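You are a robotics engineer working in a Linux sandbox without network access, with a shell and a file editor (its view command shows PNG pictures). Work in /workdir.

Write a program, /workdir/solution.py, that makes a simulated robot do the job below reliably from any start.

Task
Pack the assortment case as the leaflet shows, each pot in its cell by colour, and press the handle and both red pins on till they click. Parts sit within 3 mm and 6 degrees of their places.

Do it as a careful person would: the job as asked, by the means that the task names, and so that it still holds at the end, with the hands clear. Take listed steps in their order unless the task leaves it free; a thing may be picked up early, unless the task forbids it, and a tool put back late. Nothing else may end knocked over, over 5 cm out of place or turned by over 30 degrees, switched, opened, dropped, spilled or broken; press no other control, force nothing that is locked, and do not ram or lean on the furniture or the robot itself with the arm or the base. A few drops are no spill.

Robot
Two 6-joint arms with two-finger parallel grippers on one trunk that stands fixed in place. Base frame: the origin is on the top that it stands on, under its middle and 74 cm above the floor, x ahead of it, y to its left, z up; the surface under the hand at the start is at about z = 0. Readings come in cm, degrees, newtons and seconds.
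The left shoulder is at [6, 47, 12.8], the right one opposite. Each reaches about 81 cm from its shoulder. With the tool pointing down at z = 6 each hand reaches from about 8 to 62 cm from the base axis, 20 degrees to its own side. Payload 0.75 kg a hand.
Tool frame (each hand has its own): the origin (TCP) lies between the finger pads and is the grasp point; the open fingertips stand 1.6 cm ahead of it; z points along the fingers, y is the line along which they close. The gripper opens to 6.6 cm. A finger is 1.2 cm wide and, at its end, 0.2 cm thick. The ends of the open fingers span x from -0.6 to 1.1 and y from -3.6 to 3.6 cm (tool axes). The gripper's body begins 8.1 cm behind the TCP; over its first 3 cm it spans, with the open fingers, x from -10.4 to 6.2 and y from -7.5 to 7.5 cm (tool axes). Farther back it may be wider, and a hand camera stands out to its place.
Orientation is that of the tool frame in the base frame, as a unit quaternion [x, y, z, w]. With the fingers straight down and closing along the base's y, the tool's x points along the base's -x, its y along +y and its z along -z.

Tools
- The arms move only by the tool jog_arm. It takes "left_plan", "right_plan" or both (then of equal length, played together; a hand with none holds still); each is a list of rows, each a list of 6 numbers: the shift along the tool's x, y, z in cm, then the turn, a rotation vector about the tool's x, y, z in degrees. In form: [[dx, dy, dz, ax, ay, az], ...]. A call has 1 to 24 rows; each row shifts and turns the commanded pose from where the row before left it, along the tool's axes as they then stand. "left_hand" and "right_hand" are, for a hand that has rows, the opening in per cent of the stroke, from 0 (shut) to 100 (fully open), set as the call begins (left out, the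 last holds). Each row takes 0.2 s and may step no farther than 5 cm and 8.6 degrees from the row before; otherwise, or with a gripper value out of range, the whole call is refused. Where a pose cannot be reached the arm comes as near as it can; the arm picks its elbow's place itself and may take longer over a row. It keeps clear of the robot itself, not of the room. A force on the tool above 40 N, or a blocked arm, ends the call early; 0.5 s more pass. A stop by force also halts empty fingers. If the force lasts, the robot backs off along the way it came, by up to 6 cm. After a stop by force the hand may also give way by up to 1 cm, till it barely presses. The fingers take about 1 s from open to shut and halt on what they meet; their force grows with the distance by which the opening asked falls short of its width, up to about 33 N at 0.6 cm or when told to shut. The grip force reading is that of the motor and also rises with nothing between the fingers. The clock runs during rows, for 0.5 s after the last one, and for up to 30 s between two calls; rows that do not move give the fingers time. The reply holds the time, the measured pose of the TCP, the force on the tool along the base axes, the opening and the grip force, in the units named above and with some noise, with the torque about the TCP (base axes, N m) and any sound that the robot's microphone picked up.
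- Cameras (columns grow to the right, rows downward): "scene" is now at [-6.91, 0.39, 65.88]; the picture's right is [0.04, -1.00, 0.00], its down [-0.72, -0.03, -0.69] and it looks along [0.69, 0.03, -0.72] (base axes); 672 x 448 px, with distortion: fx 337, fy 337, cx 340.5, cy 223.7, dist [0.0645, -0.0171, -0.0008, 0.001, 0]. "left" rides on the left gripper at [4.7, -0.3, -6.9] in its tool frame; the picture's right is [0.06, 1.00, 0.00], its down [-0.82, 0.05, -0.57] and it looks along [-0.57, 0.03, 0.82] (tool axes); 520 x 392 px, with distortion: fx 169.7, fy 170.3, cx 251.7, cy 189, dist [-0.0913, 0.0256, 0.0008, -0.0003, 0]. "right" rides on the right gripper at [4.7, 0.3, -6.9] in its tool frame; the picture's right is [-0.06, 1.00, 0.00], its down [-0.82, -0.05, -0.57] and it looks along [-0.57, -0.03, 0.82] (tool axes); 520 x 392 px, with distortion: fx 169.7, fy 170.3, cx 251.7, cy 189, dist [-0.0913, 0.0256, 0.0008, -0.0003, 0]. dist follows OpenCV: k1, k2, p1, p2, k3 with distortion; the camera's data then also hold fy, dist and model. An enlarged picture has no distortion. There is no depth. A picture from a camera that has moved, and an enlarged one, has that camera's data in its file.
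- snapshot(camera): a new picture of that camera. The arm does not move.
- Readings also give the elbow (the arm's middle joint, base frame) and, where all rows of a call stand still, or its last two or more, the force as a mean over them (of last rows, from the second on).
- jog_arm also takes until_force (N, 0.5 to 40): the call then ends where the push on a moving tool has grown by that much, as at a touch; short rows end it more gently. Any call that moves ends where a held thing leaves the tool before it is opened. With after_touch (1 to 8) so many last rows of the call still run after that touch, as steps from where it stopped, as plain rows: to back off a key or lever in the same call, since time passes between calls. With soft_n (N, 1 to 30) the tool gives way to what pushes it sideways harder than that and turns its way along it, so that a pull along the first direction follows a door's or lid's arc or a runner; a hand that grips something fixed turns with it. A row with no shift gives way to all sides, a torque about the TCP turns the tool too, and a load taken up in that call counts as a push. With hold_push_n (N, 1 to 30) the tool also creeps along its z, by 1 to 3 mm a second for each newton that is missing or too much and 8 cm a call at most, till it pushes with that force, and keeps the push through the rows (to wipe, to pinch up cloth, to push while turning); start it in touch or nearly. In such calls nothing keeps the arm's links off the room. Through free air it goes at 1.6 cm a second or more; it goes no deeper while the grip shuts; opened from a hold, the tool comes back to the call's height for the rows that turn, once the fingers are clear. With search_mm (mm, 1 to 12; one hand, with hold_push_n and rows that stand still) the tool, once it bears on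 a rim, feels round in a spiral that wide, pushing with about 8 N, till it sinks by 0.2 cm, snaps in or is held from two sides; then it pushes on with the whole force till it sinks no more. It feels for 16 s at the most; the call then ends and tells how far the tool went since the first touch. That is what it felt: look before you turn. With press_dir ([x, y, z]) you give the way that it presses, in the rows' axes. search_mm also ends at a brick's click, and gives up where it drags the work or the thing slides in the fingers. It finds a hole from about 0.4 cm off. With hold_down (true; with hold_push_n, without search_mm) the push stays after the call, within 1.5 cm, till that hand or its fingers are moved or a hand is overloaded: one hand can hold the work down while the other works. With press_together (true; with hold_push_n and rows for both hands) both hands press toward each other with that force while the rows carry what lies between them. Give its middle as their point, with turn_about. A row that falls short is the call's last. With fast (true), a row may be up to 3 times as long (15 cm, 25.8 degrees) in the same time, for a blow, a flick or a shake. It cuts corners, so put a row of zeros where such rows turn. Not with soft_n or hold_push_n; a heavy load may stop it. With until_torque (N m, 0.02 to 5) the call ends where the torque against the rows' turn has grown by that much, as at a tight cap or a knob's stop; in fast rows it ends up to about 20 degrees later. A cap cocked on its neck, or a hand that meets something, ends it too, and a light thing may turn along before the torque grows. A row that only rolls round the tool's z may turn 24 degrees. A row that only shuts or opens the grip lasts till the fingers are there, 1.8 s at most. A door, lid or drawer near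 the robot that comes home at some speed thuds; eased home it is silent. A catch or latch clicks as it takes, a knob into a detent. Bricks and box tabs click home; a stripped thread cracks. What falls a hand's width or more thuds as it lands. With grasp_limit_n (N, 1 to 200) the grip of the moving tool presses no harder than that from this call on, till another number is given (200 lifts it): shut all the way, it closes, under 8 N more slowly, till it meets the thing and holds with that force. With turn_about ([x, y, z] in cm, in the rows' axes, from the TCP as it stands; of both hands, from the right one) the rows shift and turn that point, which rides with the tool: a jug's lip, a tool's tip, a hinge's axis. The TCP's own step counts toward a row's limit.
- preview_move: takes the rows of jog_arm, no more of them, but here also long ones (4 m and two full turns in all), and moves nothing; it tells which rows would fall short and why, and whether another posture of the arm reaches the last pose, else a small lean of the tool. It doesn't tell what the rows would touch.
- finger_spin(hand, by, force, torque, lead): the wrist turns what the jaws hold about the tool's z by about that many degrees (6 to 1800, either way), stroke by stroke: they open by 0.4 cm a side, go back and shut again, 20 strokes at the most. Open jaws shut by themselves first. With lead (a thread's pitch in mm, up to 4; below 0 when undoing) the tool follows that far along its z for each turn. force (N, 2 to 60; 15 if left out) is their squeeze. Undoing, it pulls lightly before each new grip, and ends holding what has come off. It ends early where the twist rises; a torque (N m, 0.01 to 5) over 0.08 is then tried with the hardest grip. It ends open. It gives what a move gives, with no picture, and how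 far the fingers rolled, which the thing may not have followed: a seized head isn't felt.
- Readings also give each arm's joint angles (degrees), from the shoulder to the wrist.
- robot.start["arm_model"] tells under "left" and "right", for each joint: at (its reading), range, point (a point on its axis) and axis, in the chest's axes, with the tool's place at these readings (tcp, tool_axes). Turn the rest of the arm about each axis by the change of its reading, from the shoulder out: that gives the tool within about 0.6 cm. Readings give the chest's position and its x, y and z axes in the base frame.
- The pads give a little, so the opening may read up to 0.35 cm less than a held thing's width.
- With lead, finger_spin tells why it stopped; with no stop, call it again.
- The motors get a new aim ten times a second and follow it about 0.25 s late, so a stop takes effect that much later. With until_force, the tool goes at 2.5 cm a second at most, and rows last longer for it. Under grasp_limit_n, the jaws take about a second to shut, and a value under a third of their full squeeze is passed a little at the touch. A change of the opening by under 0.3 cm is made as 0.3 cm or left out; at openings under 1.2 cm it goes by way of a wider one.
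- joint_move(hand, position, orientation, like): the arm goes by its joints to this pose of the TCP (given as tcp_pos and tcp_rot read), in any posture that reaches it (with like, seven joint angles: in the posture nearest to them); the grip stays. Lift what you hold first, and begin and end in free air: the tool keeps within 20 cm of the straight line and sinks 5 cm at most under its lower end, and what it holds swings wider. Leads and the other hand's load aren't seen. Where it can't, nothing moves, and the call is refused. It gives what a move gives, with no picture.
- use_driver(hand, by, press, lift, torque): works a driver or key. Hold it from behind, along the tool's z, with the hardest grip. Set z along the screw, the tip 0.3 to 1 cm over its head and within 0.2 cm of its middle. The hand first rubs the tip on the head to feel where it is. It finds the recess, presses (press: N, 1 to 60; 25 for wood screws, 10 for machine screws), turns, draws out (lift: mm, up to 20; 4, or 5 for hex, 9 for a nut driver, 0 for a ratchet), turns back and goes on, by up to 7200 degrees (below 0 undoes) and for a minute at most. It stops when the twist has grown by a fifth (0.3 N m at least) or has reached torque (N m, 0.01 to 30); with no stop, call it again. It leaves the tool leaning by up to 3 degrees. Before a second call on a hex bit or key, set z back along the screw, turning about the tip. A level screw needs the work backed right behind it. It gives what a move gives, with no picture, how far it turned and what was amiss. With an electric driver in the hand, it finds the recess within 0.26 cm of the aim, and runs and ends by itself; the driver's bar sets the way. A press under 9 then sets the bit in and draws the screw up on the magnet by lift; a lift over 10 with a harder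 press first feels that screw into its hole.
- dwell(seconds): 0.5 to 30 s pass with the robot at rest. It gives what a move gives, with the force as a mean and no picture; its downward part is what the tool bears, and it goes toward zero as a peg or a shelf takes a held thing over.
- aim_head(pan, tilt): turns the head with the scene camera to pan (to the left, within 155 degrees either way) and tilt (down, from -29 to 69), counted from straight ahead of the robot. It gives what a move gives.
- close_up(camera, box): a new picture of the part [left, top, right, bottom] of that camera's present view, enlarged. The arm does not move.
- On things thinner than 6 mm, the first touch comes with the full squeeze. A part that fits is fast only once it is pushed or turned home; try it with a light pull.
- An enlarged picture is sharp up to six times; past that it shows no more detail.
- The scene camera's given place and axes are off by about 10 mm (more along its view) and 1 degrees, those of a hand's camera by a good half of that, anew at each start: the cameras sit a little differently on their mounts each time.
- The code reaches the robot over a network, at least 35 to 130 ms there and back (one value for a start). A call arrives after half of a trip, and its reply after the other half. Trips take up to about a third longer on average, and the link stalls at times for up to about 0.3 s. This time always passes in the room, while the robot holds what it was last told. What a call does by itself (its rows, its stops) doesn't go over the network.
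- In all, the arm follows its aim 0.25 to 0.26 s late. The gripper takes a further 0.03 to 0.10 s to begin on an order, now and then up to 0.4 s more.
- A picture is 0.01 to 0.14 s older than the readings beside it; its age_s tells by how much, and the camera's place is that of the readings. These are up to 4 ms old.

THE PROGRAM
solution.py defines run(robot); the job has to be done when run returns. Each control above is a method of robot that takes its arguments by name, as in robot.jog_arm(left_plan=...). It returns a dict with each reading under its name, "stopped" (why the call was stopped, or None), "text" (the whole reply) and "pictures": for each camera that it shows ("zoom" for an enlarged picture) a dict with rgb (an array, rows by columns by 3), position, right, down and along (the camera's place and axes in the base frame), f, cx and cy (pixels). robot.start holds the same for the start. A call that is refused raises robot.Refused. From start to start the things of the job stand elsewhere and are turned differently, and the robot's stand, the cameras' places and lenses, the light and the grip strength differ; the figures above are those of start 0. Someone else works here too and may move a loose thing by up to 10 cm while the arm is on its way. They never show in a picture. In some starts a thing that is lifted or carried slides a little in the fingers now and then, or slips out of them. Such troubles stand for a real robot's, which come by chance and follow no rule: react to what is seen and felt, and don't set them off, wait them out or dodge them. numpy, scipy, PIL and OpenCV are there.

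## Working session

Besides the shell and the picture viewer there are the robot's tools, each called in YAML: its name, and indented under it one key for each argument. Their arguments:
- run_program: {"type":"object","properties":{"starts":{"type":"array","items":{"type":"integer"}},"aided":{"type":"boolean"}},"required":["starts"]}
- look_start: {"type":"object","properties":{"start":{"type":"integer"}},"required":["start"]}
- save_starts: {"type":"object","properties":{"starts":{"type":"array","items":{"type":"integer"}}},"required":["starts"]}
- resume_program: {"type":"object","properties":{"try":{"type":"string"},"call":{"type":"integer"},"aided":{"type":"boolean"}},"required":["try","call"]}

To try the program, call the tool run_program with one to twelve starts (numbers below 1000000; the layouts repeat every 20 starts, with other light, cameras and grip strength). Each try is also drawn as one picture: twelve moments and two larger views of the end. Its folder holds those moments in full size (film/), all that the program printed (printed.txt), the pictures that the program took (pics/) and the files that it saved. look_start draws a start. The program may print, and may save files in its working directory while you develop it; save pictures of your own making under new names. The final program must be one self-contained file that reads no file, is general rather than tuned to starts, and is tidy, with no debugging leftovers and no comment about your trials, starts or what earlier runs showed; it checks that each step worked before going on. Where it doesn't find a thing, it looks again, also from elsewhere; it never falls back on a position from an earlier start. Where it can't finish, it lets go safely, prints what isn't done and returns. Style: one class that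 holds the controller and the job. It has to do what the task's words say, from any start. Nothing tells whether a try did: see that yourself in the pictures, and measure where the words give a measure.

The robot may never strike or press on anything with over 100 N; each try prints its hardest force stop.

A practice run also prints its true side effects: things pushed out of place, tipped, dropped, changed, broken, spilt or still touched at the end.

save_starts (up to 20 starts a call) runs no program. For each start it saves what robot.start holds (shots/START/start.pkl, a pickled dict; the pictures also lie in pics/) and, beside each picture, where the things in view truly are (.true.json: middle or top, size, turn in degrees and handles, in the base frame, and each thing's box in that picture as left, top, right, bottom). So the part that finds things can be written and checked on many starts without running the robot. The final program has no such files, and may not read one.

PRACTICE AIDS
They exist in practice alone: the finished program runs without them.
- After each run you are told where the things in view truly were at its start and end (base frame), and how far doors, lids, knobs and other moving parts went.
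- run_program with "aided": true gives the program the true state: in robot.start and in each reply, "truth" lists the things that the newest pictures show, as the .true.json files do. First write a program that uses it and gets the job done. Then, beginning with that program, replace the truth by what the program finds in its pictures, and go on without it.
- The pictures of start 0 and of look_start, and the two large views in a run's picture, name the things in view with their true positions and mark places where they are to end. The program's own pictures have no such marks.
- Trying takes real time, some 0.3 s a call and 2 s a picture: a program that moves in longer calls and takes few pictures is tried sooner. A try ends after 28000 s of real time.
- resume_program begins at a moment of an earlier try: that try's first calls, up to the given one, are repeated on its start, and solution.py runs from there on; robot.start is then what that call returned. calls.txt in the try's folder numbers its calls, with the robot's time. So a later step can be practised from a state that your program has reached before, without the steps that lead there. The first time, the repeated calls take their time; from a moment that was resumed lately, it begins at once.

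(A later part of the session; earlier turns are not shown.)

run_program:
  starts: [129,121,122,123,124,127,132,135]
  aided: true

```text
start 129: the program crashed; ended at 524 s after 306 calls; force stops 0; side effects: none; picture: runs/017_start129/film.png
truly, at the start (base frame, cm): long divider middle [42.0, 33.5, 2.3], turned -90.0 degrees; short divider middle [32.0, 36.5, 2.3], turned 0.0 degrees; short divider middle [32.0, 32.5, 2.3], turned 0.0 degrees; short divider middle [32.0, 28.5, 2.3], turned 0.0 degrees; blue-lidded pot middle [34.0, -16.5, 3.6], turned -90.0 degrees; yellow-lidded pot middle [27.6, -10.3, 3.6], turned -90.0 degrees; green-lidded pot middle [40.4, -16.5, 3.6], turned -90.0 degrees; red-lidded pot middle [30.0, -32.3, 2.0], turned 134.0 degrees; red-lidded pot middle [43.1, -27.5, 3.4], turned -88.0 degrees; blue-lidded pot middle [37.3, -31.5, 1.6], turned 175.0 degrees; yellow-lidded pot middle [27.6, -16.5, 3.6], turned -90.0 degrees; green-lidded pot middle [34.0, -10.3, 3.6], turned -90.0 degrees; clear case lid middle [39.0, 8.0, 3.2], turned -90.0 degrees; black case handle middle [21.3, 36.3, 1.7], turned 165.0 degrees; red locking pin middle [21.5, -13.7, 4.4], turned -90.0 degrees; red locking pin middle [21.5, -19.3, 4.4], turned -90.0 degrees
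truly, at the end (base frame, cm): long divider middle [42.0, 33.5, 2.3], turned -90.0 degrees; short divider middle [32.0, 36.5, 2.3], turned 0.0 degrees; short divider middle [32.0, 32.5, 2.3], turned 0.0 degrees; short divider middle [32.0, 28.5, 2.3], turned 0.0 degrees; blue-lidded pot middle [34.0, -16.5, 3.6], turned -90.0 degrees; yellow-lidded pot middle [27.6, -10.3, 3.6], turned -90.0 degrees; green-lidded pot middle [40.4, -16.5, 3.6], turned -90.0 degrees; red-lidded pot middle [30.0, -32.3, 2.0], turned 134.0 degrees; red-lidded pot middle [43.1, -27.5, 3.4], turned -88.0 degrees; blue-lidded pot middle [37.3, -31.5, 1.6], turned 175.0 degrees; yellow-lidded pot middle [27.6, -16.5, 3.6], turned -90.0 degrees; green-lidded pot middle [34.0, -10.3, 3.6], turned -90.0 degrees; clear case lid middle [39.1, 7.9, 3.2], turned -90.0 degrees; black case handle middle [39.1, 7.9, 6.3], turned -90.0 degrees; red locking pin middle [21.5, -13.7, 4.4], turned -90.0 degrees; red locking pin middle [21.5, -19.3, 4.4], turned -90.0 degrees
{'handle': [1], 'lid with handle': [2], 'pin': [2, 2]}
83 the handle 1 has slipped out
177 the lid with handle 1 has slipped out
198 no lid can be found
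210 no lid can be found
222 no lid can be found
234 no lid can be found
246 no lid can be found
258 no lid can be found
270 no lid can be found
282 no lid can be found
294 no lid can be found
Stopping: no lid can be found.  Not done: the handle, the lid, the left pin, the right pin.
Traceback (most recent call last):
  File "solution.py", line 2067, in run
    log('END calls',p.robot.n,'sim t',p.robot.t,'real',round(time.time()-t),'cpu',round(time.process_time())); p.save()
                                                                                                               ~~~~~~^^
  File "solution.py", line 2061, in save
    pickle.dump(dict(states=s.states,calls=s.robot.calls,start={k:v for k,v in s.robot.start.items()}),open('dev.pkl','wb'))
    ~~~~~~~~~~~^^^^^^^^^^^^^^^^^^^^^^^^^^^^^^^^^^^^^^^^^^^^^^^^^^^^^^^^^^^^^^^^^^^^^^^^^^^^^^^^^^^^^^^^^^^^^^^^^^^^^^^^^^^^^
AttributeError: Can't get local object 'trial.<locals>.<lambda>'

start 121: the program crashed; ended at 493 s after 294 calls; force stops 0; side effects: none; picture: runs/017_start121/film.png
truly, at the start (base frame, cm): long divider middle [47.0, 28.5, 2.3], turned -90.0 degrees; short divider middle [37.0, 31.5, 2.3], turned 0.0 degrees; short divider middle [37.0, 27.5, 2.3], turned 0.0 degrees; short divider middle [37.0, 23.5, 2.3], turned 0.0 degrees; blue-lidded pot middle [39.0, -21.5, 3.6], turned -90.0 degrees; yellow-lidded pot middle [32.6, -15.3, 3.6], turned -90.0 degrees; green-lidded pot middle [45.4, -21.5, 3.6], turned -90.0 degrees; red-lidded pot middle [32.6, -27.7, 3.6], turned -90.0 degrees; red-lidded pot middle [54.0, -31.7, 1.6], turned 79.0 degrees; blue-lidded pot middle [39.0, -27.7, 3.6], turned -90.0 degrees; yellow-lidded pot middle [32.6, -21.5, 3.6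], turned -90.0 degrees; green-lidded pot middle [39.0, -15.3, 3.6], turned -90.0 degrees; clear case lid middle [44.0, 3.0, 3.2], turned -90.0 degrees; black case handle middle [26.6, 35.5, 1.7], turned 142.0 degrees; red locking pin middle [26.5, -18.7, 4.4], turned -90.0 degrees; red locking pin middle [26.5, -24.3, 4.4], turned -90.0 degrees
truly, at the end (base frame, cm): long divider middle [47.0, 28.5, 2.3], turned -90.0 degrees; short divider middle [37.0, 31.5, 2.3], turned 0.0 degrees; short divider middle [37.0, 27.5, 2.3], turned 0.0 degrees; short divider middle [37.0, 23.5, 2.3], turned 0.0 degrees; blue-lidded pot middle [39.0, -21.5, 3.6], turned -90.0 degrees; yellow-lidded pot middle [32.6, -15.3, 3.6], turned -90.0 degrees; green-lidded pot middle [45.4, -21.5, 3.6], turned -90.0 degrees; red-lidded pot middle [32.6, -27.7, 3.6], turned -90.0 degrees; red-lidded pot middle [54.0, -31.7, 1.6], turned 79.0 degrees; blue-lidded pot middle [39.0, -27.7, 3.6], turned -90.0 degrees; yellow-lidded pot middle [32.6, -21.5, 3.6], turned -90.0 degrees; green-lidded pot middle [39.0, -15.3, 3.6], turned -90.0 degrees; clear case lid middle [43.7, 2.8, 3.2], turned -90.0 degrees; black case handle middle [43.7, 2.8, 6.3], turned 90.0 degrees; red locking pin middle [26.5, -18.7, 4.4], turned -90.0 degrees; red locking pin middle [26.5, -24.3, 4.4], turned -90.0 degrees
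{'handle': [1], 'lid with handle': [2], 'pin': [2, 2]}
77 the handle 1 has slipped out
166 the lid with handle 1 has slipped out
186 no lid can be found
198 no lid can be found
210 no lid can be found
222 no lid can be found
234 no lid can be found
246 no lid can be found
258 no lid can be found
270 no lid can be found
282 no lid can be found
Stopping: no lid can be found.  Not done: the handle, the lid, the left pin, the right pin.
Traceback (most recent call last):
  File "solution.py", line 2067, in run
    log('END calls',p.robot.n,'sim t',p.robot.t,'real',round(time.time()-t),'cpu',round(time.process_time())); p.save()
                                                                                                               ~~~~~~^^
  File "solution.py", line 2061, in save
    pickle.dump(dict(states=s.states,calls=s.robot.calls,start={k:v for k,v in s.robot.start.items()}),open('dev.pkl','wb'))
    ~~~~~~~~~~~^^^^^^^^^^^^^^^^^^^^^^^^^^^^^^^^^^^^^^^^^^^^^^^^^^^^^^^^^^^^^^^^^^^^^^^^^^^^^^^^^^^^^^^^^^^^^^^^^^^^^^^^^^^^^
AttributeError: Can't get local object 'trial.<locals>.<lambda>'

start 122: the program crashed; ended at 534 s after 304 calls; force stops 0; side effects: none; picture: runs/017_start122/film.png
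truly, at the start (base frame, cm): long divider middle [42.0, 28.5, 2.3], turned -90.0 degrees; short divider middle [32.0, 31.5, 2.3], turned 0.0 degrees; short divider middle [32.0, 27.5, 2.3], turned 0.0 degrees; short divider middle [32.0, 23.5, 2.3], turned 0.0 degrees; blue-lidded pot middle [34.0, -21.5, 3.6], turned -90.0 degrees; yellow-lidded pot middle [27.6, -15.3, 3.6], turned -90.0 degrees; green-lidded pot middle [40.4, -21.5, 3.6], turned -90.0 degrees; red-lidded pot middle [27.5, -37.2, 2.0], turned -156.0 degrees; red-lidded pot middle [41.0, -36.7, 1.6], turned -3.0 degrees; blue-lidded pot middle [34.0, -27.7, 3.6], turned -90.0 degrees; yellow-lidded pot middle [27.6, -21.5, 3.6], turned -90.0 degrees; green-lidded pot middle [34.0, -15.3, 3.6], turned -90.0 degrees; clear case lid middle [39.0, 3.0, 3.2], turned -90.0 degrees; black case handle middle [16.9, 32.0, 1.8], turned -93.0 degrees; red locking pin middle [21.5, -18.7, 4.4], turned -90.0 degrees; red locking pin middle [21.5, -24.3, 4.4], turned -90.0 degrees
truly, at the end (base frame, cm): long divider middle [42.0, 28.5, 2.3], turned -90.0 degrees; short divider middle [32.0, 31.5, 2.3], turned 0.0 degrees; short divider middle [32.0, 27.5, 2.3], turned 0.0 degrees; short divider middle [32.0, 23.5, 2.3], turned 0.0 degrees; blue-lidded pot middle [34.0, -21.5, 3.6], turned -90.0 degrees; yellow-lidded pot middle [27.6, -15.3, 3.6], turned -90.0 degrees; green-lidded pot middle [40.4, -21.5, 3.6], turned -90.0 degrees; red-lidded pot middle [27.5, -37.2, 2.0], turned -156.0 degrees; red-lidded pot middle [41.0, -36.7, 1.6], turned -3.0 degrees; blue-lidded pot middle [34.0, -27.7, 3.6], turned -90.0 degrees; yellow-lidded pot middle [27.6, -21.5, 3.6], turned -90.0 degrees; green-lidded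 pot middle [34.0, -15.3, 3.6], turned -90.0 degrees; clear case lid middle [38.9, 2.7, 3.2], turned -89.0 degrees; black case handle middle [38.9, 2.7, 6.3], turned -89.0 degrees; red locking pin middle [21.5, -18.7, 4.4], turned -90.0 degrees; red locking pin middle [21.5, -24.3, 4.4], turned -90.0 degrees
{'handle': [1], 'lid with handle': [2], 'pin': [2, 1]}
81 the handle 1 has slipped out
176 the lid with handle 1 has slipped out
196 no lid can be found
208 no lid can be found
220 no lid can be found
232 no lid can be found
244 no lid can be found
256 no lid can be found
268 no lid can be found
280 no lid can be found
292 no lid can be found
Stopping: no lid can be found.  Not done: the handle, the lid, the left pin, the right pin.
Traceback (most recent call last):
  File "solution.py", line 2067, in run
    log('END calls',p.robot.n,'sim t',p.robot.t,'real',round(time.time()-t),'cpu',round(time.process_time())); p.save()
                                                                                                               ~~~~~~^^
  File "solution.py", line 2061, in save
    pickle.dump(dict(states=s.states,calls=s.robot.calls,start={k:v for k,v in s.robot.start.items()}),open('dev.pkl','wb'))
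    ~~~~~~~~~~~^^^^^^^^^^^^^^^^^^^^^^^^^^^^^^^^^^^^^^^^^^^^^^^^^^^^^^^^^^^^^^^^^^^^^^^^^^^^^^^^^^^^^^^^^^^^^^^^^^^^^^^^^^^^^
AttributeError: Can't get local object 'trial.<locals>.<lambda>'

start 123: the program crashed; ended at 518 s after 313 calls; force stops 0; side effects: none; picture: runs/017_start123/film.png
truly, at the start (base frame, cm): long divider middle [47.0, 28.5, 2.3], turned -90.0 degrees; short divider middle [37.0, 31.5, 2.3], turned 0.0 degrees; short divider middle [37.0, 27.5, 2.3], turned 0.0 degrees; short divider middle [37.0, 23.5, 2.3], turned 0.0 degrees; blue-lidded pot middle [39.0, -21.5, 3.6], turned -90.0 degrees; yellow-lidded pot middle [32.6, -15.3, 3.6], turned -90.0 degrees; green-lidded pot middle [45.4, -21.5, 3.6], turned -90.0 degrees; red-lidded pot middle [29.1, -32.8, 3.4], turned 160.0 degrees; red-lidded pot middle [44.9, -32.4, 3.4], turned 98.0 degrees; blue-lidded pot middle [38.4, -32.9, 3.4], turned 92.0 degrees; yellow-lidded pot middle [32.6, -21.5, 3.6], turned -90.0 degrees; green-lidded pot middle [39.0, -15.3, 3.6], turned -90.0 degrees; clear case lid middle [44.0, 3.0, 3.2], turned -90.0 degrees; black case handle middle [22.3, 21.7, 1.4], turned 127.0 degrees; red locking pin middle [26.5, -18.7, 4.4], turned -90.0 degrees; red locking pin middle [26.5, -24.3, 4.4], turned -90.0 degrees
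truly, at the end (base frame, cm): long divider middle [47.0, 28.5, 2.3], turned -90.0 degrees; short divider middle [37.0, 31.5, 2.3], turned 0.0 degrees; short divider middle [37.0, 27.5, 2.3], turned 0.0 degrees; short divider middle [37.0, 23.5, 2.3], turned 0.0 degrees; blue-lidded pot middle [39.0, -21.5, 3.6], turned -90.0 degrees; yellow-lidded pot middle [32.6, -15.3, 3.6], turned -90.0 degrees; green-lidded pot middle [45.4, -21.5, 3.6], turned -90.0 degrees; red-lidded pot middle [29.1, -32.8, 3.4], turned 160.0 degrees; red-lidded pot middle [44.9, -32.4, 3.4], turned 97.0 degrees; blue-lidded pot middle [38.4, -32.9, 3.4], turned 92.0 degrees; yellow-lidded pot middle [32.6, -21.5, 3.6], turned -90.0 degrees; green-lidded pot middle [39.0, -15.3, 3.6], turned -90.0 degrees; clear case lid middle [43.9, 3.0, 3.2], turned -90.0 degrees; black case handle middle [43.9, 3.0, 6.3], turned -89.0 degrees; red locking pin middle [26.5, -18.7, 4.4], turned -90.0 degrees; red locking pin middle [26.5, -24.3, 4.4], turned -90.0 degrees
{'handle': [1], 'lid with handle': [2], 'pin': [1, 1]}
70 the handle 1 is not where it should be
108 the handle 1 has slipped out
197 the lid with handle 1 has slipped out
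217 no lid can be found
229 no lid can be found
241 no lid can be found
253 no lid can be found
265 no lid can be found
277 no lid can be found
289 no lid can be found
301 no lid can be found
Stopping: no lid can be found.  Not done: the handle, the lid, the left pin, the right pin.
Traceback (most recent call last):
  File "solution.py", line 2067, in run
    log('END calls',p.robot.n,'sim t',p.robot.t,'real',round(time.time()-t),'cpu',round(time.process_time())); p.save()
                                                                                                               ~~~~~~^^
  File "solution.py", line 2061, in save
    pickle.dump(dict(states=s.states,calls=s.robot.calls,start={k:v for k,v in s.robot.start.items()}),open('dev.pkl','wb'))
    ~~~~~~~~~~~^^^^^^^^^^^^^^^^^^^^^^^^^^^^^^^^^^^^^^^^^^^^^^^^^^^^^^^^^^^^^^^^^^^^^^^^^^^^^^^^^^^^^^^^^^^^^^^^^^^^^^^^^^^^^
AttributeError: Can't get local object 'trial.<locals>.<lambda>'

start 124: the program crashed; ended at 524 s after 320 calls; force stops 0; side effects: none; picture: runs/017_start124/film.png
truly, at the start (base frame, cm): long divider middle [42.0, 23.5, 2.3], turned -90.0 degrees; short divider middle [32.0, 26.5, 2.3], turned 0.0 degrees; short divider middle [32.0, 22.5, 2.3], turned 0.0 degrees; short divider middle [32.0, 18.5, 2.3], turned 0.0 degrees; blue-lidded pot middle [34.0, -26.5, 3.6], turned -90.0 degrees; yellow-lidded pot middle [27.6, -20.3, 3.6], turned -90.0 degrees; green-lidded pot middle [40.4, -26.5, 3.6], turned -90.0 degrees; red-lidded pot middle [27.6, -32.7, 3.6], turned -90.0 degrees; red-lidded pot middle [40.3, -36.9, 3.4], turned -138.0 degrees; blue-lidded pot middle [34.0, -32.7, 3.6], turned -90.0 degrees; yellow-lidded pot middle [27.6, -26.5,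 3.6], turned -90.0 degrees; green-lidded pot middle [34.0, -20.3, 3.6], turned -90.0 degrees; clear case lid middle [39.0, -2.0, 3.2], turned -90.0 degrees; black case handle middle [21.6, 30.2, 1.7], turned -166.0 degrees; red locking pin middle [21.5, -23.7, 4.4], turned -90.0 degrees; red locking pin middle [21.5, -29.3, 4.4], turned -90.0 degrees
truly, at the end (base frame, cm): long divider middle [42.0, 23.5, 2.3], turned -90.0 degrees; short divider middle [32.0, 26.5, 2.3], turned 0.0 degrees; short divider middle [32.0, 22.5, 2.3], turned 0.0 degrees; short divider middle [32.0, 18.5, 2.3], turned 0.0 degrees; blue-lidded pot middle [34.0, -26.5, 3.6], turned -90.0 degrees; yellow-lidded pot middle [27.6, -20.3, 3.6], turned -90.0 degrees; green-lidded pot middle [40.4, -26.5, 3.6], turned -90.0 degrees; red-lidded pot middle [27.6, -32.7, 3.6], turned -90.0 degrees; red-lidded pot middle [40.3, -36.9, 3.4], turned -138.0 degrees; blue-lidded pot middle [34.0, -32.7, 3.6], turned -90.0 degrees; yellow-lidded pot middle [27.6, -26.5, 3.6], turned -90.0 degrees; green-lidded pot middle [34.0, -20.3, 3.6], turned -90.0 degrees; clear case lid middle [26.2, -1.9, 5.6], turned -90.0 degrees; black case handle middle [26.2, -1.9, 8.8], turned 90.0 degrees; red locking pin middle [26.2, 9.4, 5.3], turned -115.0 degrees; red locking pin middle [26.1, -13.4, 5.3], turned -45.0 degrees
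{'handle': [1], 'lid with handle': [2], 'pin': [1, 1]}
80 the handle 1 has slipped out
199 the pin 1 has slipped out
224 the pin 1 has slipped out
The case is packed, closed and pinned.
Traceback (most recent call last):
  File "solution.py", line 2067, in run
    log('END calls',p.robot.n,'sim t',p.robot.t,'real',round(time.time()-t),'cpu',round(time.process_time())); p.save()
                                                                                                               ~~~~~~^^
  File "solution.py", line 2061, in save
    pickle.dump(dict(states=s.states,calls=s.robot.calls,start={k:v for k,v in s.robot.start.items()}),open('dev.pkl','wb'))
    ~~~~~~~~~~~^^^^^^^^^^^^^^^^^^^^^^^^^^^^^^^^^^^^^^^^^^^^^^^^^^^^^^^^^^^^^^^^^^^^^^^^^^^^^^^^^^^^^^^^^^^^^^^^^^^^^^^^^^^^^
AttributeError: Can't get local object 'trial.<locals>.<lambda>'

start 127: the program crashed; ended at 489 s after 296 calls; force stops 0; side effects: none; picture: runs/017_start127/film.png
truly, at the start (base frame, cm): long divider middle [47.0, 18.5, 2.3], turned -90.0 degrees; short divider middle [37.0, 21.5, 2.3], turned 0.0 degrees; short divider middle [37.0, 17.5, 2.3], turned 0.0 degrees; short divider middle [37.0, 13.5, 2.3], turned 0.0 degrees; blue-lidded pot middle [39.0, -31.5, 3.6], turned -90.0 degrees; yellow-lidded pot middle [32.6, -25.3, 3.6], turned -90.0 degrees; green-lidded pot middle [45.4, -31.5, 3.6], turned -90.0 degrees; red-lidded pot middle [32.6, -37.7, 3.6], turned -90.0 degrees; red-lidded pot middle [43.1, -47.4, 2.0], turned 3.0 degrees; blue-lidded pot middle [39.0, -37.7, 3.6], turned -90.0 degrees; yellow-lidded pot middle [32.6, -31.5, 3.6], turned -90.0 degrees; green-lidded pot middle [39.0, -25.3, 3.6], turned -90.0 degrees; clear case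 lid middle [44.0, -7.0, 3.2], turned -90.0 degrees; black case handle middle [23.5, 18.0, 1.7], turned 110.0 degrees; red locking pin middle [26.5, -28.7, 4.4], turned -90.0 degrees; red locking pin middle [26.5, -34.3, 4.4], turned -90.0 degrees
truly, at the end (base frame, cm): long divider middle [47.0, 18.5, 2.3], turned -90.0 degrees; short divider middle [37.0, 21.5, 2.3], turned 0.0 degrees; short divider middle [37.0, 17.5, 2.3], turned 0.0 degrees; short divider middle [37.0, 13.5, 2.3], turned 0.0 degrees; blue-lidded pot middle [39.0, -31.5, 3.6], turned -90.0 degrees; yellow-lidded pot middle [32.6, -25.3, 3.6], turned -90.0 degrees; green-lidded pot middle [45.4, -31.5, 3.6], turned -90.0 degrees; red-lidded pot middle [32.6, -37.7, 3.6], turned -90.0 degrees; red-lidded pot middle [43.1, -47.4, 2.0], turned 3.0 degrees; blue-lidded pot middle [39.0, -37.7, 3.6], turned -90.0 degrees; yellow-lidded pot middle [32.6, -31.5, 3.6], turned -90.0 degrees; green-lidded pot middle [39.0, -25.3, 3.6], turned -90.0 degrees; clear case lid middle [44.0, -6.9, 3.2], turned -90.0 degrees; black case handle middle [44.0, -6.9, 6.3], turned -90.0 degrees; red locking pin middle [26.5, -28.7, 4.4], turned -90.0 degrees; red locking pin middle [26.5, -34.3, 4.4], turned -90.0 degrees
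{'handle': [1], 'lid with handle': [2], 'pin': [2, 2]}
80 the handle 1 has slipped out
169 the lid with handle 1 has slipped out
188 no lid can be found
200 no lid can be found
212 no lid can be found
224 no lid can be found
236 no lid can be found
248 no lid can be found
260 no lid can be found
272 no lid can be found
284 no lid can be found
Stopping: no lid can be found.  Not done: the handle, the lid, the left pin, the right pin.
Traceback (most recent call last):
  File "solution.py", line 2067, in run
    log('END calls',p.robot.n,'sim t',p.robot.t,'real',round(time.time()-t),'cpu',round(time.process_time())); p.save()
                                                                                                               ~~~~~~^^
  File "solution.py", line 2061, in save
    pickle.dump(dict(states=s.states,calls=s.robot.calls,start={k:v for k,v in s.robot.start.items()}),open('dev.pkl','wb'))
    ~~~~~~~~~~~^^^^^^^^^^^^^^^^^^^^^^^^^^^^^^^^^^^^^^^^^^^^^^^^^^^^^^^^^^^^^^^^^^^^^^^^^^^^^^^^^^^^^^^^^^^^^^^^^^^^^^^^^^^^^
AttributeError: Can't get local object 'trial.<locals>.<lambda>'

start 132: the program crashed; ended at 849 s after 530 calls; force stops 1, the hardest at 57 N; side effects: none; picture: runs/017_start132/film.png
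truly, at the start (base frame, cm): long divider middle [47.0, 38.5, 2.3], turned -90.0 degrees; short divider middle [37.0, 41.5, 2.3], turned 0.0 degrees; short divider middle [37.0, 37.5, 2.3], turned 0.0 degrees; short divider middle [37.0, 33.5, 2.3], turned 0.0 degrees; blue-lidded pot middle [39.0, -11.5, 3.6], turned -90.0 degrees; yellow-lidded pot middle [32.6, -5.3, 3.6], turned -90.0 degrees; green-lidded pot middle [45.4, -11.5, 3.6], turned -90.0 degrees; red-lidded pot middle [32.6, -17.7, 3.6], turned -90.0 degrees; red-lidded pot middle [49.0, -20.8, 3.4], turned -102.0 degrees; blue-lidded pot middle [40.9, -21.9, 3.4], turned -148.0 degrees; yellow-lidded pot middle [32.6, -11.5, 3.6], turned -90.0 degrees; green-lidded pot middle [39.0, -5.3, 3.6], turned -90.0 degrees; clear case lid middle [44.0, 13.0, 3.2], turned -90.0 degrees; black case handle middle [23.7, 35.6, 1.7], turned -161.0 degrees; red locking pin middle [26.5, -8.7, 4.4], turned -90.0 degrees; red locking pin middle [26.5, -14.3, 4.4], turned -90.0 degrees
truly, at the end (base frame, cm): long divider middle [47.0, 38.5, 2.3], turned -90.0 degrees; short divider middle [37.0, 41.5, 2.3], turned 0.0 degrees; short divider middle [37.0, 37.5, 2.3], turned 0.0 degrees; short divider middle [37.0, 33.5, 2.3], turned 0.0 degrees; blue-lidded pot middle [39.0, -11.5, 3.6], turned -90.0 degrees; yellow-lidded pot middle [32.6, -5.3, 3.6], turned -90.0 degrees; green-lidded pot middle [45.4, -11.5, 3.6], turned -90.0 degrees; red-lidded pot middle [32.6, -17.7, 3.6], turned -90.0 degrees; red-lidded pot middle [49.0, -20.8, 3.4], turned -102.0 degrees; blue-lidded pot middle [40.9, -21.9, 3.4], turned -148.0 degrees; yellow-lidded pot middle [32.6, -11.5, 3.6], turned -90.0 degrees; green-lidded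 pot middle [39.0, -5.3, 3.6], turned -90.0 degrees; clear case lid middle [31.3, 13.0, 5.6], turned -90.0 degrees; black case handle middle [31.3, 13.0, 8.8], turned 90.0 degrees; red locking pin middle [31.3, 24.5, 5.3], turned -172.0 degrees; red locking pin middle [31.2, 1.7, 5.3], turned -60.0 degrees
{'handle': [2], 'lid with handle': [2], 'pin': [2, 1]}
78 the handle 1 has slipped out
237 the pin 1 has slipped out
270 the pin 1 has slipped out
361 the pin 1 has shifted in the fingers
375 the pin 1 is not where it should be
407 the fingers missed the pin 1
The case is packed, closed and pinned.
Traceback (most recent call last):
  File "solution.py", line 2067, in run
    log('END calls',p.robot.n,'sim t',p.robot.t,'real',round(time.time()-t),'cpu',round(time.process_time())); p.save()
                                                                                                               ~~~~~~^^
  File "solution.py", line 2061, in save
    pickle.dump(dict(states=s.states,calls=s.robot.calls,start={k:v for k,v in s.robot.start.items()}),open('dev.pkl','wb'))
    ~~~~~~~~~~~^^^^^^^^^^^^^^^^^^^^^^^^^^^^^^^^^^^^^^^^^^^^^^^^^^^^^^^^^^^^^^^^^^^^^^^^^^^^^^^^^^^^^^^^^^^^^^^^^^^^^^^^^^^^^
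AttributeError: Can't get local object 'trial.<locals>.<lambda>'

start 135: the program crashed; ended at 650 s after 353 calls; force stops 0; side effects: none; picture: runs/017_start135/film.png
truly, at the start (base frame, cm): long divider middle [47.0, 28.5, 2.3], turned -90.0 degrees; short divider middle [37.0, 31.5, 2.3], turned 0.0 degrees; short divider middle [37.0, 27.5, 2.3], turned 0.0 degrees; short divider middle [37.0, 23.5, 2.3], turned 0.0 degrees; blue-lidded pot middle [39.0, -21.5, 3.6], turned -90.0 degrees; yellow-lidded pot middle [32.6, -15.3, 3.6], turned -90.0 degrees; green-lidded pot middle [45.4, -21.5, 3.6], turned -90.0 degrees; red-lidded pot middle [30.9, -37.6, 2.0], turned -14.0 degrees; red-lidded pot middle [45.4, -27.7, 3.6], turned -90.0 degrees; blue-lidded pot middle [42.5, -37.0, 1.6], turned -179.0 degrees; yellow-lidded pot middle [32.6, -21.5, 3.6], turned -90.0 degrees; green-lidded pot middle [39.0, -15.3, 3.6], turned -90.0 degrees; clear case lid middle [44.0, 3.0, 3.2], turned -90.0 degrees; black case handle middle [23.3, 21.4, 1.6], turned -86.0 degrees; red locking pin middle [26.5, -18.7, 4.4], turned -90.0 degrees; red locking pin middle [26.5, -24.3, 4.4], turned -90.0 degrees
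truly, at the end (base frame, cm): long divider middle [47.0, 28.5, 2.3], turned -90.0 degrees; short divider middle [37.0, 31.5, 2.3], turned 0.0 degrees; short divider middle [37.0, 27.5, 2.3], turned 0.0 degrees; short divider middle [37.0, 23.5, 2.3], turned 0.0 degrees; blue-lidded pot middle [39.0, -21.5, 3.6], turned -90.0 degrees; yellow-lidded pot middle [32.6, -15.3, 3.6], turned -90.0 degrees; green-lidded pot middle [45.4, -21.5, 3.6], turned -90.0 degrees; red-lidded pot middle [30.9, -37.6, 2.0], turned -14.0 degrees; red-lidded pot middle [45.4, -27.7, 3.6], turned -90.0 degrees; blue-lidded pot middle [42.5, -37.0, 1.6], turned -179.0 degrees; yellow-lidded pot middle [32.6, -21.5, 3.6], turned -90.0 degrees; green-lidded pot middle [39.0, -15.3, 3.6], turned -90.0 degrees; clear case lid middle [43.9, 2.9, 3.2], turned -89.0 degrees; black case handle middle [43.9, 2.9, 6.3], turned -88.0 degrees; red locking pin middle [26.5, -18.7, 4.4], turned -90.0 degrees; red locking pin middle [26.5, -24.3, 4.4], turned -90.0 degrees
{'handle': [1], 'lid with handle': [2], 'pin': [2, 2]}
103 the handle 1 has slipped out
196 the lid with handle 1 has slipped out
218 no lid can be found
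233 no lid can be found
248 no lid can be found
263 no lid can be found
278 no lid can be found
293 no lid can be found
308 no lid can be found
323 no lid can be found
338 no lid can be found
Stopping: no lid can be found.  Not done: the handle, the lid, the left pin, the right pin.
Traceback (most recent call last):
  File "solution.py", line 2067, in run
    log('END calls',p.robot.n,'sim t',p.robot.t,'real',round(time.time()-t),'cpu',round(time.process_time())); p.save()
                                                                                                               ~~~~~~^^
  File "solution.py", line 2061, in save
    pickle.dump(dict(states=s.states,calls=s.robot.calls,start={k:v for k,v in s.robot.start.items()}),open('dev.pkl','wb'))
    ~~~~~~~~~~~^^^^^^^^^^^^^^^^^^^^^^^^^^^^^^^^^^^^^^^^^^^^^^^^^^^^^^^^^^^^^^^^^^^^^^^^^^^^^^^^^^^^^^^^^^^^^^^^^^^^^^^^^^^^^
AttributeError: Can't get local object 'trial.<locals>.<lambda>'
```

```bash
cd /workdir && sed -n '/^237 !!!!/,$p' runs/017_start132/log.txt | grep -v "settle\|recon [0-9-]* [0-9-]*(0.0[0-9],[01]) $" | cut -c1-210 | head -190
```

```text
237 !!!! TROUBLE the pin 1 has slipped out
241 travel left [-10.76  36.74  20.  ] err [-0.2   0.09 -0.14] q [ 10. -29. 118.   2.  92.   7.]
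===== the left pin call 241 t 375.8
245 gather: missing [] cpu 1.3
     new pin 1 est-true [0.02 0.01 0.07] true [ -6.  -12.8   1.6] yaw -75.0/-47.8 tilt 94/86.8
246 grip left 6.6 -> 6.55 0.1
248 travel left [-5.82 -8.33  9.62] err [-0.23 -0.17  0.05] q [-69.  28.  83.  10.  57.  48.]
249 look left at [-6.08 -8.48  9.69] corr 0.04 0.13 marks [316. 337. 207.] cpu 0.1
251 two views: pin est-true [0.03 0.07 0.15] true [ -6.  -12.8   1.6] yaw -75.0/-44.4 tilt 94/95.9 cpu 3.0
ROUTE pin 1 5.09 right [ 0.  -0.3  4.2] [ 0.  1. -0.] meet cpu 0.8
   meet at [ -7.62 -21.91  14.54] giver z [-0.48  0.54 -0.69] taker z [ 0.57 -0.41 -0.71] [0.  0.  5.8] [ 0.  0. -1.]
253 travel left [-10.76  36.74  20.  ] err [-0.03  0.08 -0.27] q [ 10. -28. 118.   2.  92.   7.]
255 grip right 2.8 -> 2.77 0.0
257 travel right [ -6.57 -13.32   7.77] err [ 0.02 -0.01  0.15] q [70. 41. 65. -6. 70. 23.]
260 look right at [ -6.54 -13.3    7.79] corr 0.14 0.21 marks [335. 635. 196.] cpu 0.4
      pin 1 [ 91. 101.  42.]  est-true [ 0.08  0.09 -0.01] true [ -6.  -12.8   1.6] yaw -75.0/-45.1 tilt 94/89.2
261 glide right err [-0.1  -0.08  0.04] 0.28 F [-4.1, -7.9, -0.3] w 2.77
263 look right at [ -6.52 -13.25   4.44] corr 0.11 0.20 marks [111. 250.  40.] cpu 0.2
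      pin 1 [ 95. 110.  34.]  est-true [0.08 0.07 0.  ] true [ -6.  -12.8   1.6] yaw -75.0/-45.2 tilt 94/89.3
264 glide right err [ 0.01  0.   -0.03] 0.33 F [-0.6, -2.1, 1.5] w 2.77
265 grip right 0 -> 1.07 32.9
266 #### DROP pin 1 at [ -6.4  -13.32   5.31]
267 grip right 2.27 -> 2.26 0.1
268 grip right 0 -> 0.0 25.9
269 grip right 0 -> 0.0 25.8
270 !!!! TROUBLE the pin 1 has slipped out
273 glide right err [-0.07 -0.04 -0.11] 0.20 F [0.8, 0.8, -4.1] w 0.0
277 travel right [ -7.27 -63.2   20.  ] err [-0.01 -0.14 -0.08] q [ -8. -22. 114.  -4.  88. -12.]
===== the left pin call 277 t 440.2
281 gather: missing [] cpu 1.3
     new pin 1 est-true [-0.51 -0.01  1.11] true [ -6.6 -12.4   1.6] yaw 132.0/-53.9 tilt 96/87.6
284 travel left [-7.28 -7.94 10.67] err [-0.32 -0.02  0.23] q [-61.  31.  76. -14.  71.   4.]
285 look left at [-7.57 -7.98 10.88] corr 0.04 0.20 marks [410. 491. 299.] cpu 0.1
287 two views: pin est-true [ 0.09 -0.01 -0.02] true [ -6.6 -12.4   1.6] yaw 132.0/-50.8 tilt 96/97.4 cpu 2.6
ROUTE pin 1 5.64 right [ 0.  -0.3  4.2] [ 0.  1. -0.] meet cpu 0.8
   meet at [-11.63 -12.12  13.39] giver z [ 0.32  0.5  -0.8 ] taker z [-0.49 -0.64 -0.6 ] [0.  0.  5.8] [-0.17  0.   -0.98]
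289 travel left [-10.76  36.74  20.  ] err [ 0.02  0.05 -0.02] q [  9. -28. 118.   2.  92.   7.]
290 grip right 2.8 -> 2.81 0.0
292 travel right [ -8.68 -11.88   7.24] err [ 0.02  0.09 -0.15] q [  79.   50.   53.  -23.   83. -138.]
295 look right at [ -8.67 -11.81   6.96] corr 0.14 0.29 marks [446. 574. 256.] cpu 0.3
      pin 1 [80. 82. 36.]  est-true [0.03 0.06 0.09] true [ -6.6 -12.4   1.6] yaw 132.0/-50.7 tilt 96/99.1
296 glide right err [0.01 0.06 0.11] 0.23 F [1.2, 9.7, -1.4] w 2.81
298 look right at [ -8.2  -12.51   4.35] corr 0.03 0.17 marks [317. 457. 165.] cpu 0.2
      pin 1 [88. 91. 32.]  est-true [0.04 0.05 0.02] true [ -6.6 -12.4   1.6] yaw 132.0/-51.0 tilt 96/98.4
299 glide right err [-0.    0.02  0.21] 0.42 F [-0.5, -0.1, 2.0] w 2.81
300 grip right 0 -> 1.04 32.9
301 glide right err [-0.08 -0.11 -0.11] 0.25 F [-0.5, 0.6, -3.8] w 1.04
304 look right at [ -8.   -13.24   5.93] corr 0.07 0.20 marks [430. 542. 266.] cpu 0.3
      pin 1 [83. 84. 37.]  est-true [-0.04 -0.03 -0.12] true [ -6.6 -12.6   5. ] yaw 132.0/-51.6 tilt 95/97.0
      recon 36 37(0.13,1) 
ROUTE pin 1 4.53 right [-0.46 -0.12  4.22] [ 0.97  0.26 -0.02] meet cpu 0.6
   meet at [ -9.39 -14.99  15.03] giver z [ 0.43  0.5  -0.75] taker z [-0.5  -0.54 -0.67] [0.  0.  5.8] [ 0.  0. -1.]
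308 travel right [ -7.68 -13.21  19.  ] err [-0.01 -0.12 -0.06] q [ 77.  18.  88. -31.  41.  43.]
311 look right at [ -7.68 -13.29  18.86] corr 0.09 0.15 marks [ 776. 1200.  364.] cpu 0.4
      pin 1 [ 90. 101.  41.]  est-true [-0.02  0.02 -0.01] true [ -7.8 -13.4  17.1] yaw -82.0/127.7 tilt 46/47.9
312 grip left 2.8 -> 2.74 0.0
314 travel left [-1.35 -6.88 25.45] err [ 0.07 -0.02  0.06] q [-42.  32.  57. -45.  93.  13.]
315 look left at [-1.25 -6.85 25.66] corr 0.16 0.19 marks [130. 161.  74.] cpu 0.1
316 glide left err [ 0.   -0.02  0.03] 0.11 F [1.4, 0.3, 2.6] w 2.74
318 look left at [-3.66 -9.38 22.47] corr 0.06 0.12 marks [239. 320. 125.] cpu 0.2
      pin 1 [37. 37. 23.]  est-true [-0.09  0.09  0.05] true [ -7.8 -13.4  17.1] yaw -82.0/127.9 tilt 46/46.2
319 glide left err [-0.05 -0.02 -0.18] 0.35 F [6.2, -6.4, 0.8] w 2.74
321 look left at [ -5.27 -10.8   20.63] corr 0.03 0.14 marks [207. 263. 126.] cpu 0.2
      pin 1 [38. 38. 22.]  est-true [-0.08  0.09  0.05] true [ -7.8 -13.4  17.1] yaw -82.0/127.9 tilt 46/46.2
322 glide left err [0.34 0.19 0.14] 0.34 F [1.6, 3.7, 3.5] w 2.77
327 grip left 0 -> 1.07 32.8
328 grip right 2.8 -> 2.77 0.0
329 glide right err [ 0.06  0.03 -0.01] 0.31 F [1.1, 5.1, 0.8] w 2.77
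331 travel right [ -7.27 -63.2   20.  ] err [ 0.1  -0.1   0.06] q [ -7. -21. 114.  -4.  89. -12.]
334 look left at [ -6.35 -12.1   19.07] corr 0.05 0.06 marks [685. 888. 422.] cpu 0.3
      pin 1 [114. 115.  67.]  est-true [-0.08  0.02  0.  ] true [ -8.3 -13.9  16.4] yaw -83.0/127.2 tilt 47/46.1
ROUTE pin 1 0.03 left [ 0.02 -0.01  6.19] [-0. -0. -1.] final cpu 0.0
336 travel left [ 0.24 11.33 14.02] err [-0.09 -0.22 -0.21] q [-42.  12.  96.   2.  74.   3.]
339 look left at [ 0.13 11.05 13.8 ] corr 0.05 0.18 marks [675. 887. 406.] cpu 0.4
      pin 1 [93. 94. 63.]  est-true [-0.06  0.04  0.07] true [ 0.  11.2 10. ] yaw -82.0/134.5 tilt 1/0.8
340 glide left err [-0.02 -0.33  0.81] 1.07 F [-1.5, 0.2, 17.2] w 1.07
343 look left at [ 0.28 10.91 12.14] corr 0.05 0.09 marks [587. 790. 358.] cpu 0.4
      pin 1 [89. 91. 61.]  est-true [0.02 0.03 0.03] true [ 0.  11.1  8.4] yaw -82.0/134.3 tilt 2/0.8
349 glide left err [ 0.32 -0.35  0.63] 0.98 F [-2.7, 1.4, 29.0] w 1.07
350 bear 2 moved [ 0.   -0.01 -0.05] F [-1.9, 2.0, 28.9] w 1.07 
351 bear 5 moved [-0.07  0.12 -0.29] F [-0.8, 1.2, 27.0] w 1.07 
353 lowered to [0.61 0.17 0.89]
354 bear 8 moved [ 0.02  0.03 -0.02] F [-3.8, 4.4, 30.8] w 1.07 
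355 bear 11 moved [-0.01  0.01 -0.04] F [-4.0, 5.0, 34.2] w 1.07 
   356 jog_arm stopped stopped in row 4 (left hand): the force on the tool passed its limit at 57 N (the readings are from after the stop); the commanded pose is now the measured one ['stopped in row 4 (left ha
356 bear 14 moved [-0.17  0.13 -0.58] F [0.4, -0.3, 2.6] w 1.07 
361 look left at [ 0.4  11.06  8.54] corr 0.02 0.15 marks [424. 660. 237.] cpu 0.3
      pin 1 [  5.  39. -26.] UNSEEN est-true [ 0.43 -0.44 -2.91] true [-0.1 11.6  7.7] yaw -84.0/134.6 tilt 11/2.8
      recon -25 -12(1.07,12) 
361 !!!! TROUBLE the pin 1 has shifted in the fingers
364 glide left err [-0.03  0.01 -0.24] 0.39 F [0.5, -0.3, -4.0] w 1.07
365 SHOW pin 1
368 travel left [-8.25 -5.64 17.97] err [-0.26 -0.05 -1.16] q [-55.  33.  66. -26.  94.   6.]
371 look left at [-8.48 -5.78 16.77] corr 0.11 0.16 marks [597. 796. 327.] cpu 0.3
      pin 1 [  8. 117. -34.] UNSEEN est-true [-1.23 -0.82 -2.53] true [-9.2 -5.2 16.1] yaw -92.0/118.0 tilt 30/30.0
      recon -36 -25(1.40,11) -20(7.13,85) -23(6.83,78) -25(5.16,56) -22(5.30,57) -14(1.29,19) -6(1.16,15) 0(1.37,2) -27(0.42,3) -16(1.81,15) -32(4.15,40) -32(5.57,58) -33(7.20,72) -30(8.23,88) 
371 lay_down pin 1
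372 travel left [-10.43 -12.82  10.37] err [-0.09  0.23 -0.9 ] q [-61.  36.  75. -30.  66. -19.]
373 glide left err [ 0.03  0.14 -0.58] 1.06 F [0.5, -0.5, 2.6] w 1.07
374 grip left 1.97 -> 1.96 0.0
375 glide left err [-0.16  0.26 -0.69] 1.42 F [2.0, -4.6, -2.3] w 1.96
375 !!!! TROUBLE the pin 1 is not where it should be
378 glide left err [ 0.08  0.06 -0.41] 0.47 F [1.9, -2.9, -4.1] w 1.96
382 travel left [-10.76  36.74  20.  ] err [ 0.01  0.06 -0.25] q [  9. -28. 118.   2.  92.   7.]
===== the left pin call 382 t 610.7
386 gather: missing [] cpu 1.1
     new pin 1 est-true [ 0.08 -0.07 -0.12] true [-12.3 -11.3   0.7] yaw 136.0/173.8 tilt 92/90.8
387 grip left 6.6 -> 6.59 0.0
389 travel left [-12.38  -6.91   8.54] err [ 0.12  0.06 -0.14] q [-66.  27.  87. -14.  63.   0.]
390 look left at [-12.24  -6.88   8.38] corr 0.04 0.15 marks [368. 432. 282.] cpu 0.1
392 two views: pin est-true [ 0.06 -0.09  0.02] true [-12.3 -11.3   0.7] yaw 136.0/173.8 tilt 92/89.3 cpu 3.1
ROUTE pin 1 5.06 right [ 0.  -0.3  1. ] [ 0.  1. -0.] meet cpu 0.8
   meet at [-12.24 -21.07  16.22] giver z [-0.03  0.55 -0.84] taker z [-0.34 -0.69 -0.64] [0.  0.  5.8] [ 0.    0.17 -0.98]
394 travel left [-10.76  36.74  20.  ] err [ 0.02  0.12 -0.14] q [ 10. -28. 118.   2.  92.   7.]
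396 grip right 2.2 -> 2.15 0.2
398 travel right [-12.46 -13.32   6.79] err [-0.1  -0.08  0.09] q [ 76.  41.  66.  -4.  73. -11.]
401 look right at [-12.59 -13.39   6.83] corr 0.06 0.15 marks [198. 332. 123.] cpu 0.3
      pin 1 [106. 108.  63.]  est-true [ 0.02  0.04 -0.15] true [-12.3 -11.3   0.7] yaw 136.0/173.2 tilt 92/93.3
402 glide right err [-0.06 -0.01 -0.04] 0.40 F [-1.4, -8.0, 1.0] w 2.15
404 look right at [-12.59 -13.12   3.52] corr 0.03 0.22 marks [112. 191.  62.] cpu 0.2
      pin 1 [104. 104.  51.]  est-true [ 0.04  0.09 -0.16] true [-12.3 -11.3   0.7] yaw 136.0/173.3 tilt 92/92.9
405 glide right err [-0.1   0.05  0.03] 0.23 F [-0.3, 0.2, 1.4] w 2.15
406 grip right 0 -> 1.15 33.4
407 grip right 2.2 -> 2.22 0.1
407 !!!! TROUBLE the fingers missed the pin 1
410 glide right err [ 0.02  0.05 -0.02] 0.16 F [0.4, 1.1, -3.0] w 2.22
414 travel right [ -7.27 -63.2   20.  ] err [ 0.02  0.1  -0.07] q [ -7. -22. 114.  -5.  89. -11.]
===== the left pin call 414 t 668.5
417 travel left [-12.43  -6.75   8.49] err [-0.19 -0.03  0.13] q [-66.  27.  88. -14.  63.   0.]
418 look left at [-12.6   -6.82   8.61] corr 0.04 0.09 marks [356. 424. 275.] cpu 0.1
420 two views: pin est-true [ 0.02 -0.06  0.08] true [-12.2 -11.    0.7] yaw 6.0/168.6 tilt 92/88.4 cpu 3.2
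ROUTE pin 1 5.44 right [ 0.  -0.3  4.2] [ 0.  1. -0.] meet cpu 0.8
   meet at [ -4.84 -13.82  15.52] giver z [ 0.29  0.56 -0.77] taker z [-0.24 -0.74 -0.63] [0.  0.  5.8] [-0.17  0.   -0.98]
422 travel left [-10.76  36.74  20.  ] err [0.06 0.14 0.08] q [  9. -28. 118.   2.  92.   7.]
423 grip right 2.8 -> 2.81 0.1
425 travel right [-11.95  -9.84   6.91] err [ 0.01  0.03 -0.04] q [76. 48. 55. -4. 77. -5.]
428 look right at [-11.97  -9.81   6.86] corr 0.04 0.09 marks [239. 463.  91.] cpu 0.3
      pin 1 [106. 109.  53.]  est-true [-0.02  0.03 -0.19] true [-12.2 -11.    0.7] yaw 6.0/167.7 tilt 92/92.7
429 glide right err [ 0.15  0.   -0.01] 0.06 F [-1.7, -7.6, 0.3] w 2.81
431 look right at [-11.82  -9.65   3.3 ] corr 0.06 0.18 marks [120. 237.  48.] cpu 0.2
      pin 1 [121. 126.  50.]  est-true [ 0.    0.03 -0.17] true [-12.2 -11.    0.7] yaw 6.0/167.7 tilt 92/93.0
432 glide right err [0.13 0.09 0.12] 0.30 F [1.3, 0.8, 2.1] w 2.81
433 grip right 0 -> 1.04 32.5
434 glide right err [-0.04  0.05 -0.2 ] 0.44 F [-0.7, 1.4, -4.0] w 1.04
437 look right at [-12.23  -9.5    4.94] corr 0.03 0.11 marks [192. 351. 102.] cpu 0.3
      pin 1 [ 95. 103.  40.]  est-true [ 0.    0.   -0.17] true [-12.5 -10.9   4.1] yaw 15.0/168.6 tilt 93/93.9
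ROUTE pin 1 4.53 right [-0.3   0.01  4.29] [1. 0. 0.] meet cpu 0.5
   meet at [-12.1  -11.65  16.32] giver z [ 0.29  0.42 -0.86] taker z [-0.54 -0.67 -0.5 ] [0.  0.  5.8] [ 0.    0.17 -0.98]
438 travel right [-10.62  -8.6   19.56] err [-0.12 -0.01 -0.12] q [ 79.  29.  67. -17.  58.  20.]
441 look right at [-10.73  -8.57  19.4 ] corr 0.05 0.12 marks [426. 716. 220.] cpu 0.4
      pin 1 [ 94. 102.  36.]  est-true [ 0.05  0.04 -0.12] true [-11.   -9.2  17.9] yaw -114.0/150.8 tilt 59/60.2
442 grip left 2.8 -> 2.77 0.1
443 travel left [-4.36 -0.73 23.96] err [0.09 0.05 0.02] q [-34.  19.  86. -58.  88.  12.]
444 look left at [-4.24 -0.7  24.03] corr 0.07 0.19 marks [130. 145.  77.] cpu 0.1
445 glide left err [-0.05  0.01  0.1 ] 0.33 F [1.4, 0.5, 2.8] w 2.77
447 look left at [-6.88 -3.7  21.85] corr 0.06 0.23 marks [214. 230. 156.] cpu 0.2
      pin 1 [19. 20. 14.]  est-true [0.01 0.03 0.  ] true [-11.   -9.2  17.9] yaw -114.0/150.6 tilt 59/59.1
448 glide left err [-0.12  0.03 -0.06] 0.09 F [0.7, 0.2, 1.4] w 2.77
450 look left at [-8.43 -5.63 20.53] corr 0.04 0.08 marks [286. 319. 216.] cpu 0.2
      pin 1 [29. 30. 15.]  est-true [0.02 0.05 0.04] true [-11.   -9.2  17.9] yaw -114.0/150.9 tilt 59/58.9
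451 glide left err [ 0.03  0.09 -0.06] 0.19 F [1.8, -0.6, 3.1] w 2.77
452 grip left 0 -> 1.04 32.8
453 grip right 2.8 -> 2.74 0.1
454 glide right err [ 0.08 -0.15  0.03] 0.18 F [0.5, 0.6, -3.0] w 2.74
456 travel right [ -7.27 -63.2   20.  ] err [0.1  0.16 0.07] q [ -6. -22. 114.  -5.  89. -11.]
459 look left at [-9.39 -6.78 19.53] corr 0.02 0.21 marks [480. 646. 312.] cpu 0.3
      pin 1 [103. 107.  60.]  est-true [-0.09 -0.06  0.02] true [-11.1  -9.1  17.7] yaw -113.0/151.0 tilt 59/57.7
ROUTE pin 1 0.35 left [ 0.06 -0.11  5.91] [-0.02  0.18 -0.98] final cpu 0.0
461 travel left [ 0.17 10.87 13.81] err [ 0.21 -0.16  0.29] q [-47.  17.  89.   9.  83.  42.]
464 look left at [ 0.35 10.66 14.1 ] corr 0.06 0.17 marks [689. 868. 413.] cpu 0.3
      pin 1 [87. 87. 54.]  est-true [ 0.03 -0.02  0.02] true [ 0.3 11.2 10.7] yaw -174.0/89.7 tilt 1/0.3
465 glide left err [ 0.07 -0.01 -0.14] 0.20 F [0.2, 0.7, 2.1] w 1.04
468 look left at [ 0.15 10.84 10.86] corr 0.04 0.10 marks [626. 876. 335.] cpu 0.4
      pin 1 [62. 62. 42.]  est-true [-0.05  0.05  0.1 ] true [ 0.2 11.3  7.4] yaw -174.0/89.6 tilt 1/0.4
469 glide left err [-0.04  0.04  0.45] 0.35 F [-2.1, -0.1, 12.7] w 1.07
470 bear 2 moved [ 0.   -0.   -0.02] F [-1.4, 0.5, 12.5] w 1.07 
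471 bear 5 moved [ 0.02 -0.01 -0.22] F [1.8, -1.0, 12.9] w 1.07 
473 lowered to [0.03 0.11 0.46]
   474 jog_arm stopped None ['heard: snap']
474 bear 8 moved [-0.02  0.03 -0.17] F [0.9, 0.2, 14.3] w 1.07 CLICK
477 grip left 1.97 -> 1.96 0.1
478 glide left err [-0.05  0.07 -0.19] 0.23 F [-0.4, 0.0, -4.7] w 1.96
481 look left at [ 0.07 10.97 12.44] corr 0.03 0.25 marks [698. 993. 384.] cpu 0.4
      pin 1 [86. 89. 51.]  est-true [ 0.02 -0.02 -0.09] true [ 0.1 11.4  5.3] yaw -173.0/89.8 tilt 1/0.6
   misfit pin 1 [ 0.03 -0.16  0.69]
===== the right pin call 481 t 772.1
ROUTE pin 2 0.91 right [0.  0.  5.8] [ 0.    0.17 -0.98] final cpu 0.3
483 travel left [-10.76  36.74  20.  ] err [ 0.   -0.07 -0.03] q [  9. -28. 118.   2.  92.   6.]
485 travel right [ -4.71 -27.19  12.83] err [ 0.28 -0.12 -0.03] q [59. 15. 95. -4. 62. -4.]
487 look right at [ -4.52 -27.37  12.76] corr 0.11 0.19 marks [589. 771. 351.] cpu 0.2
```

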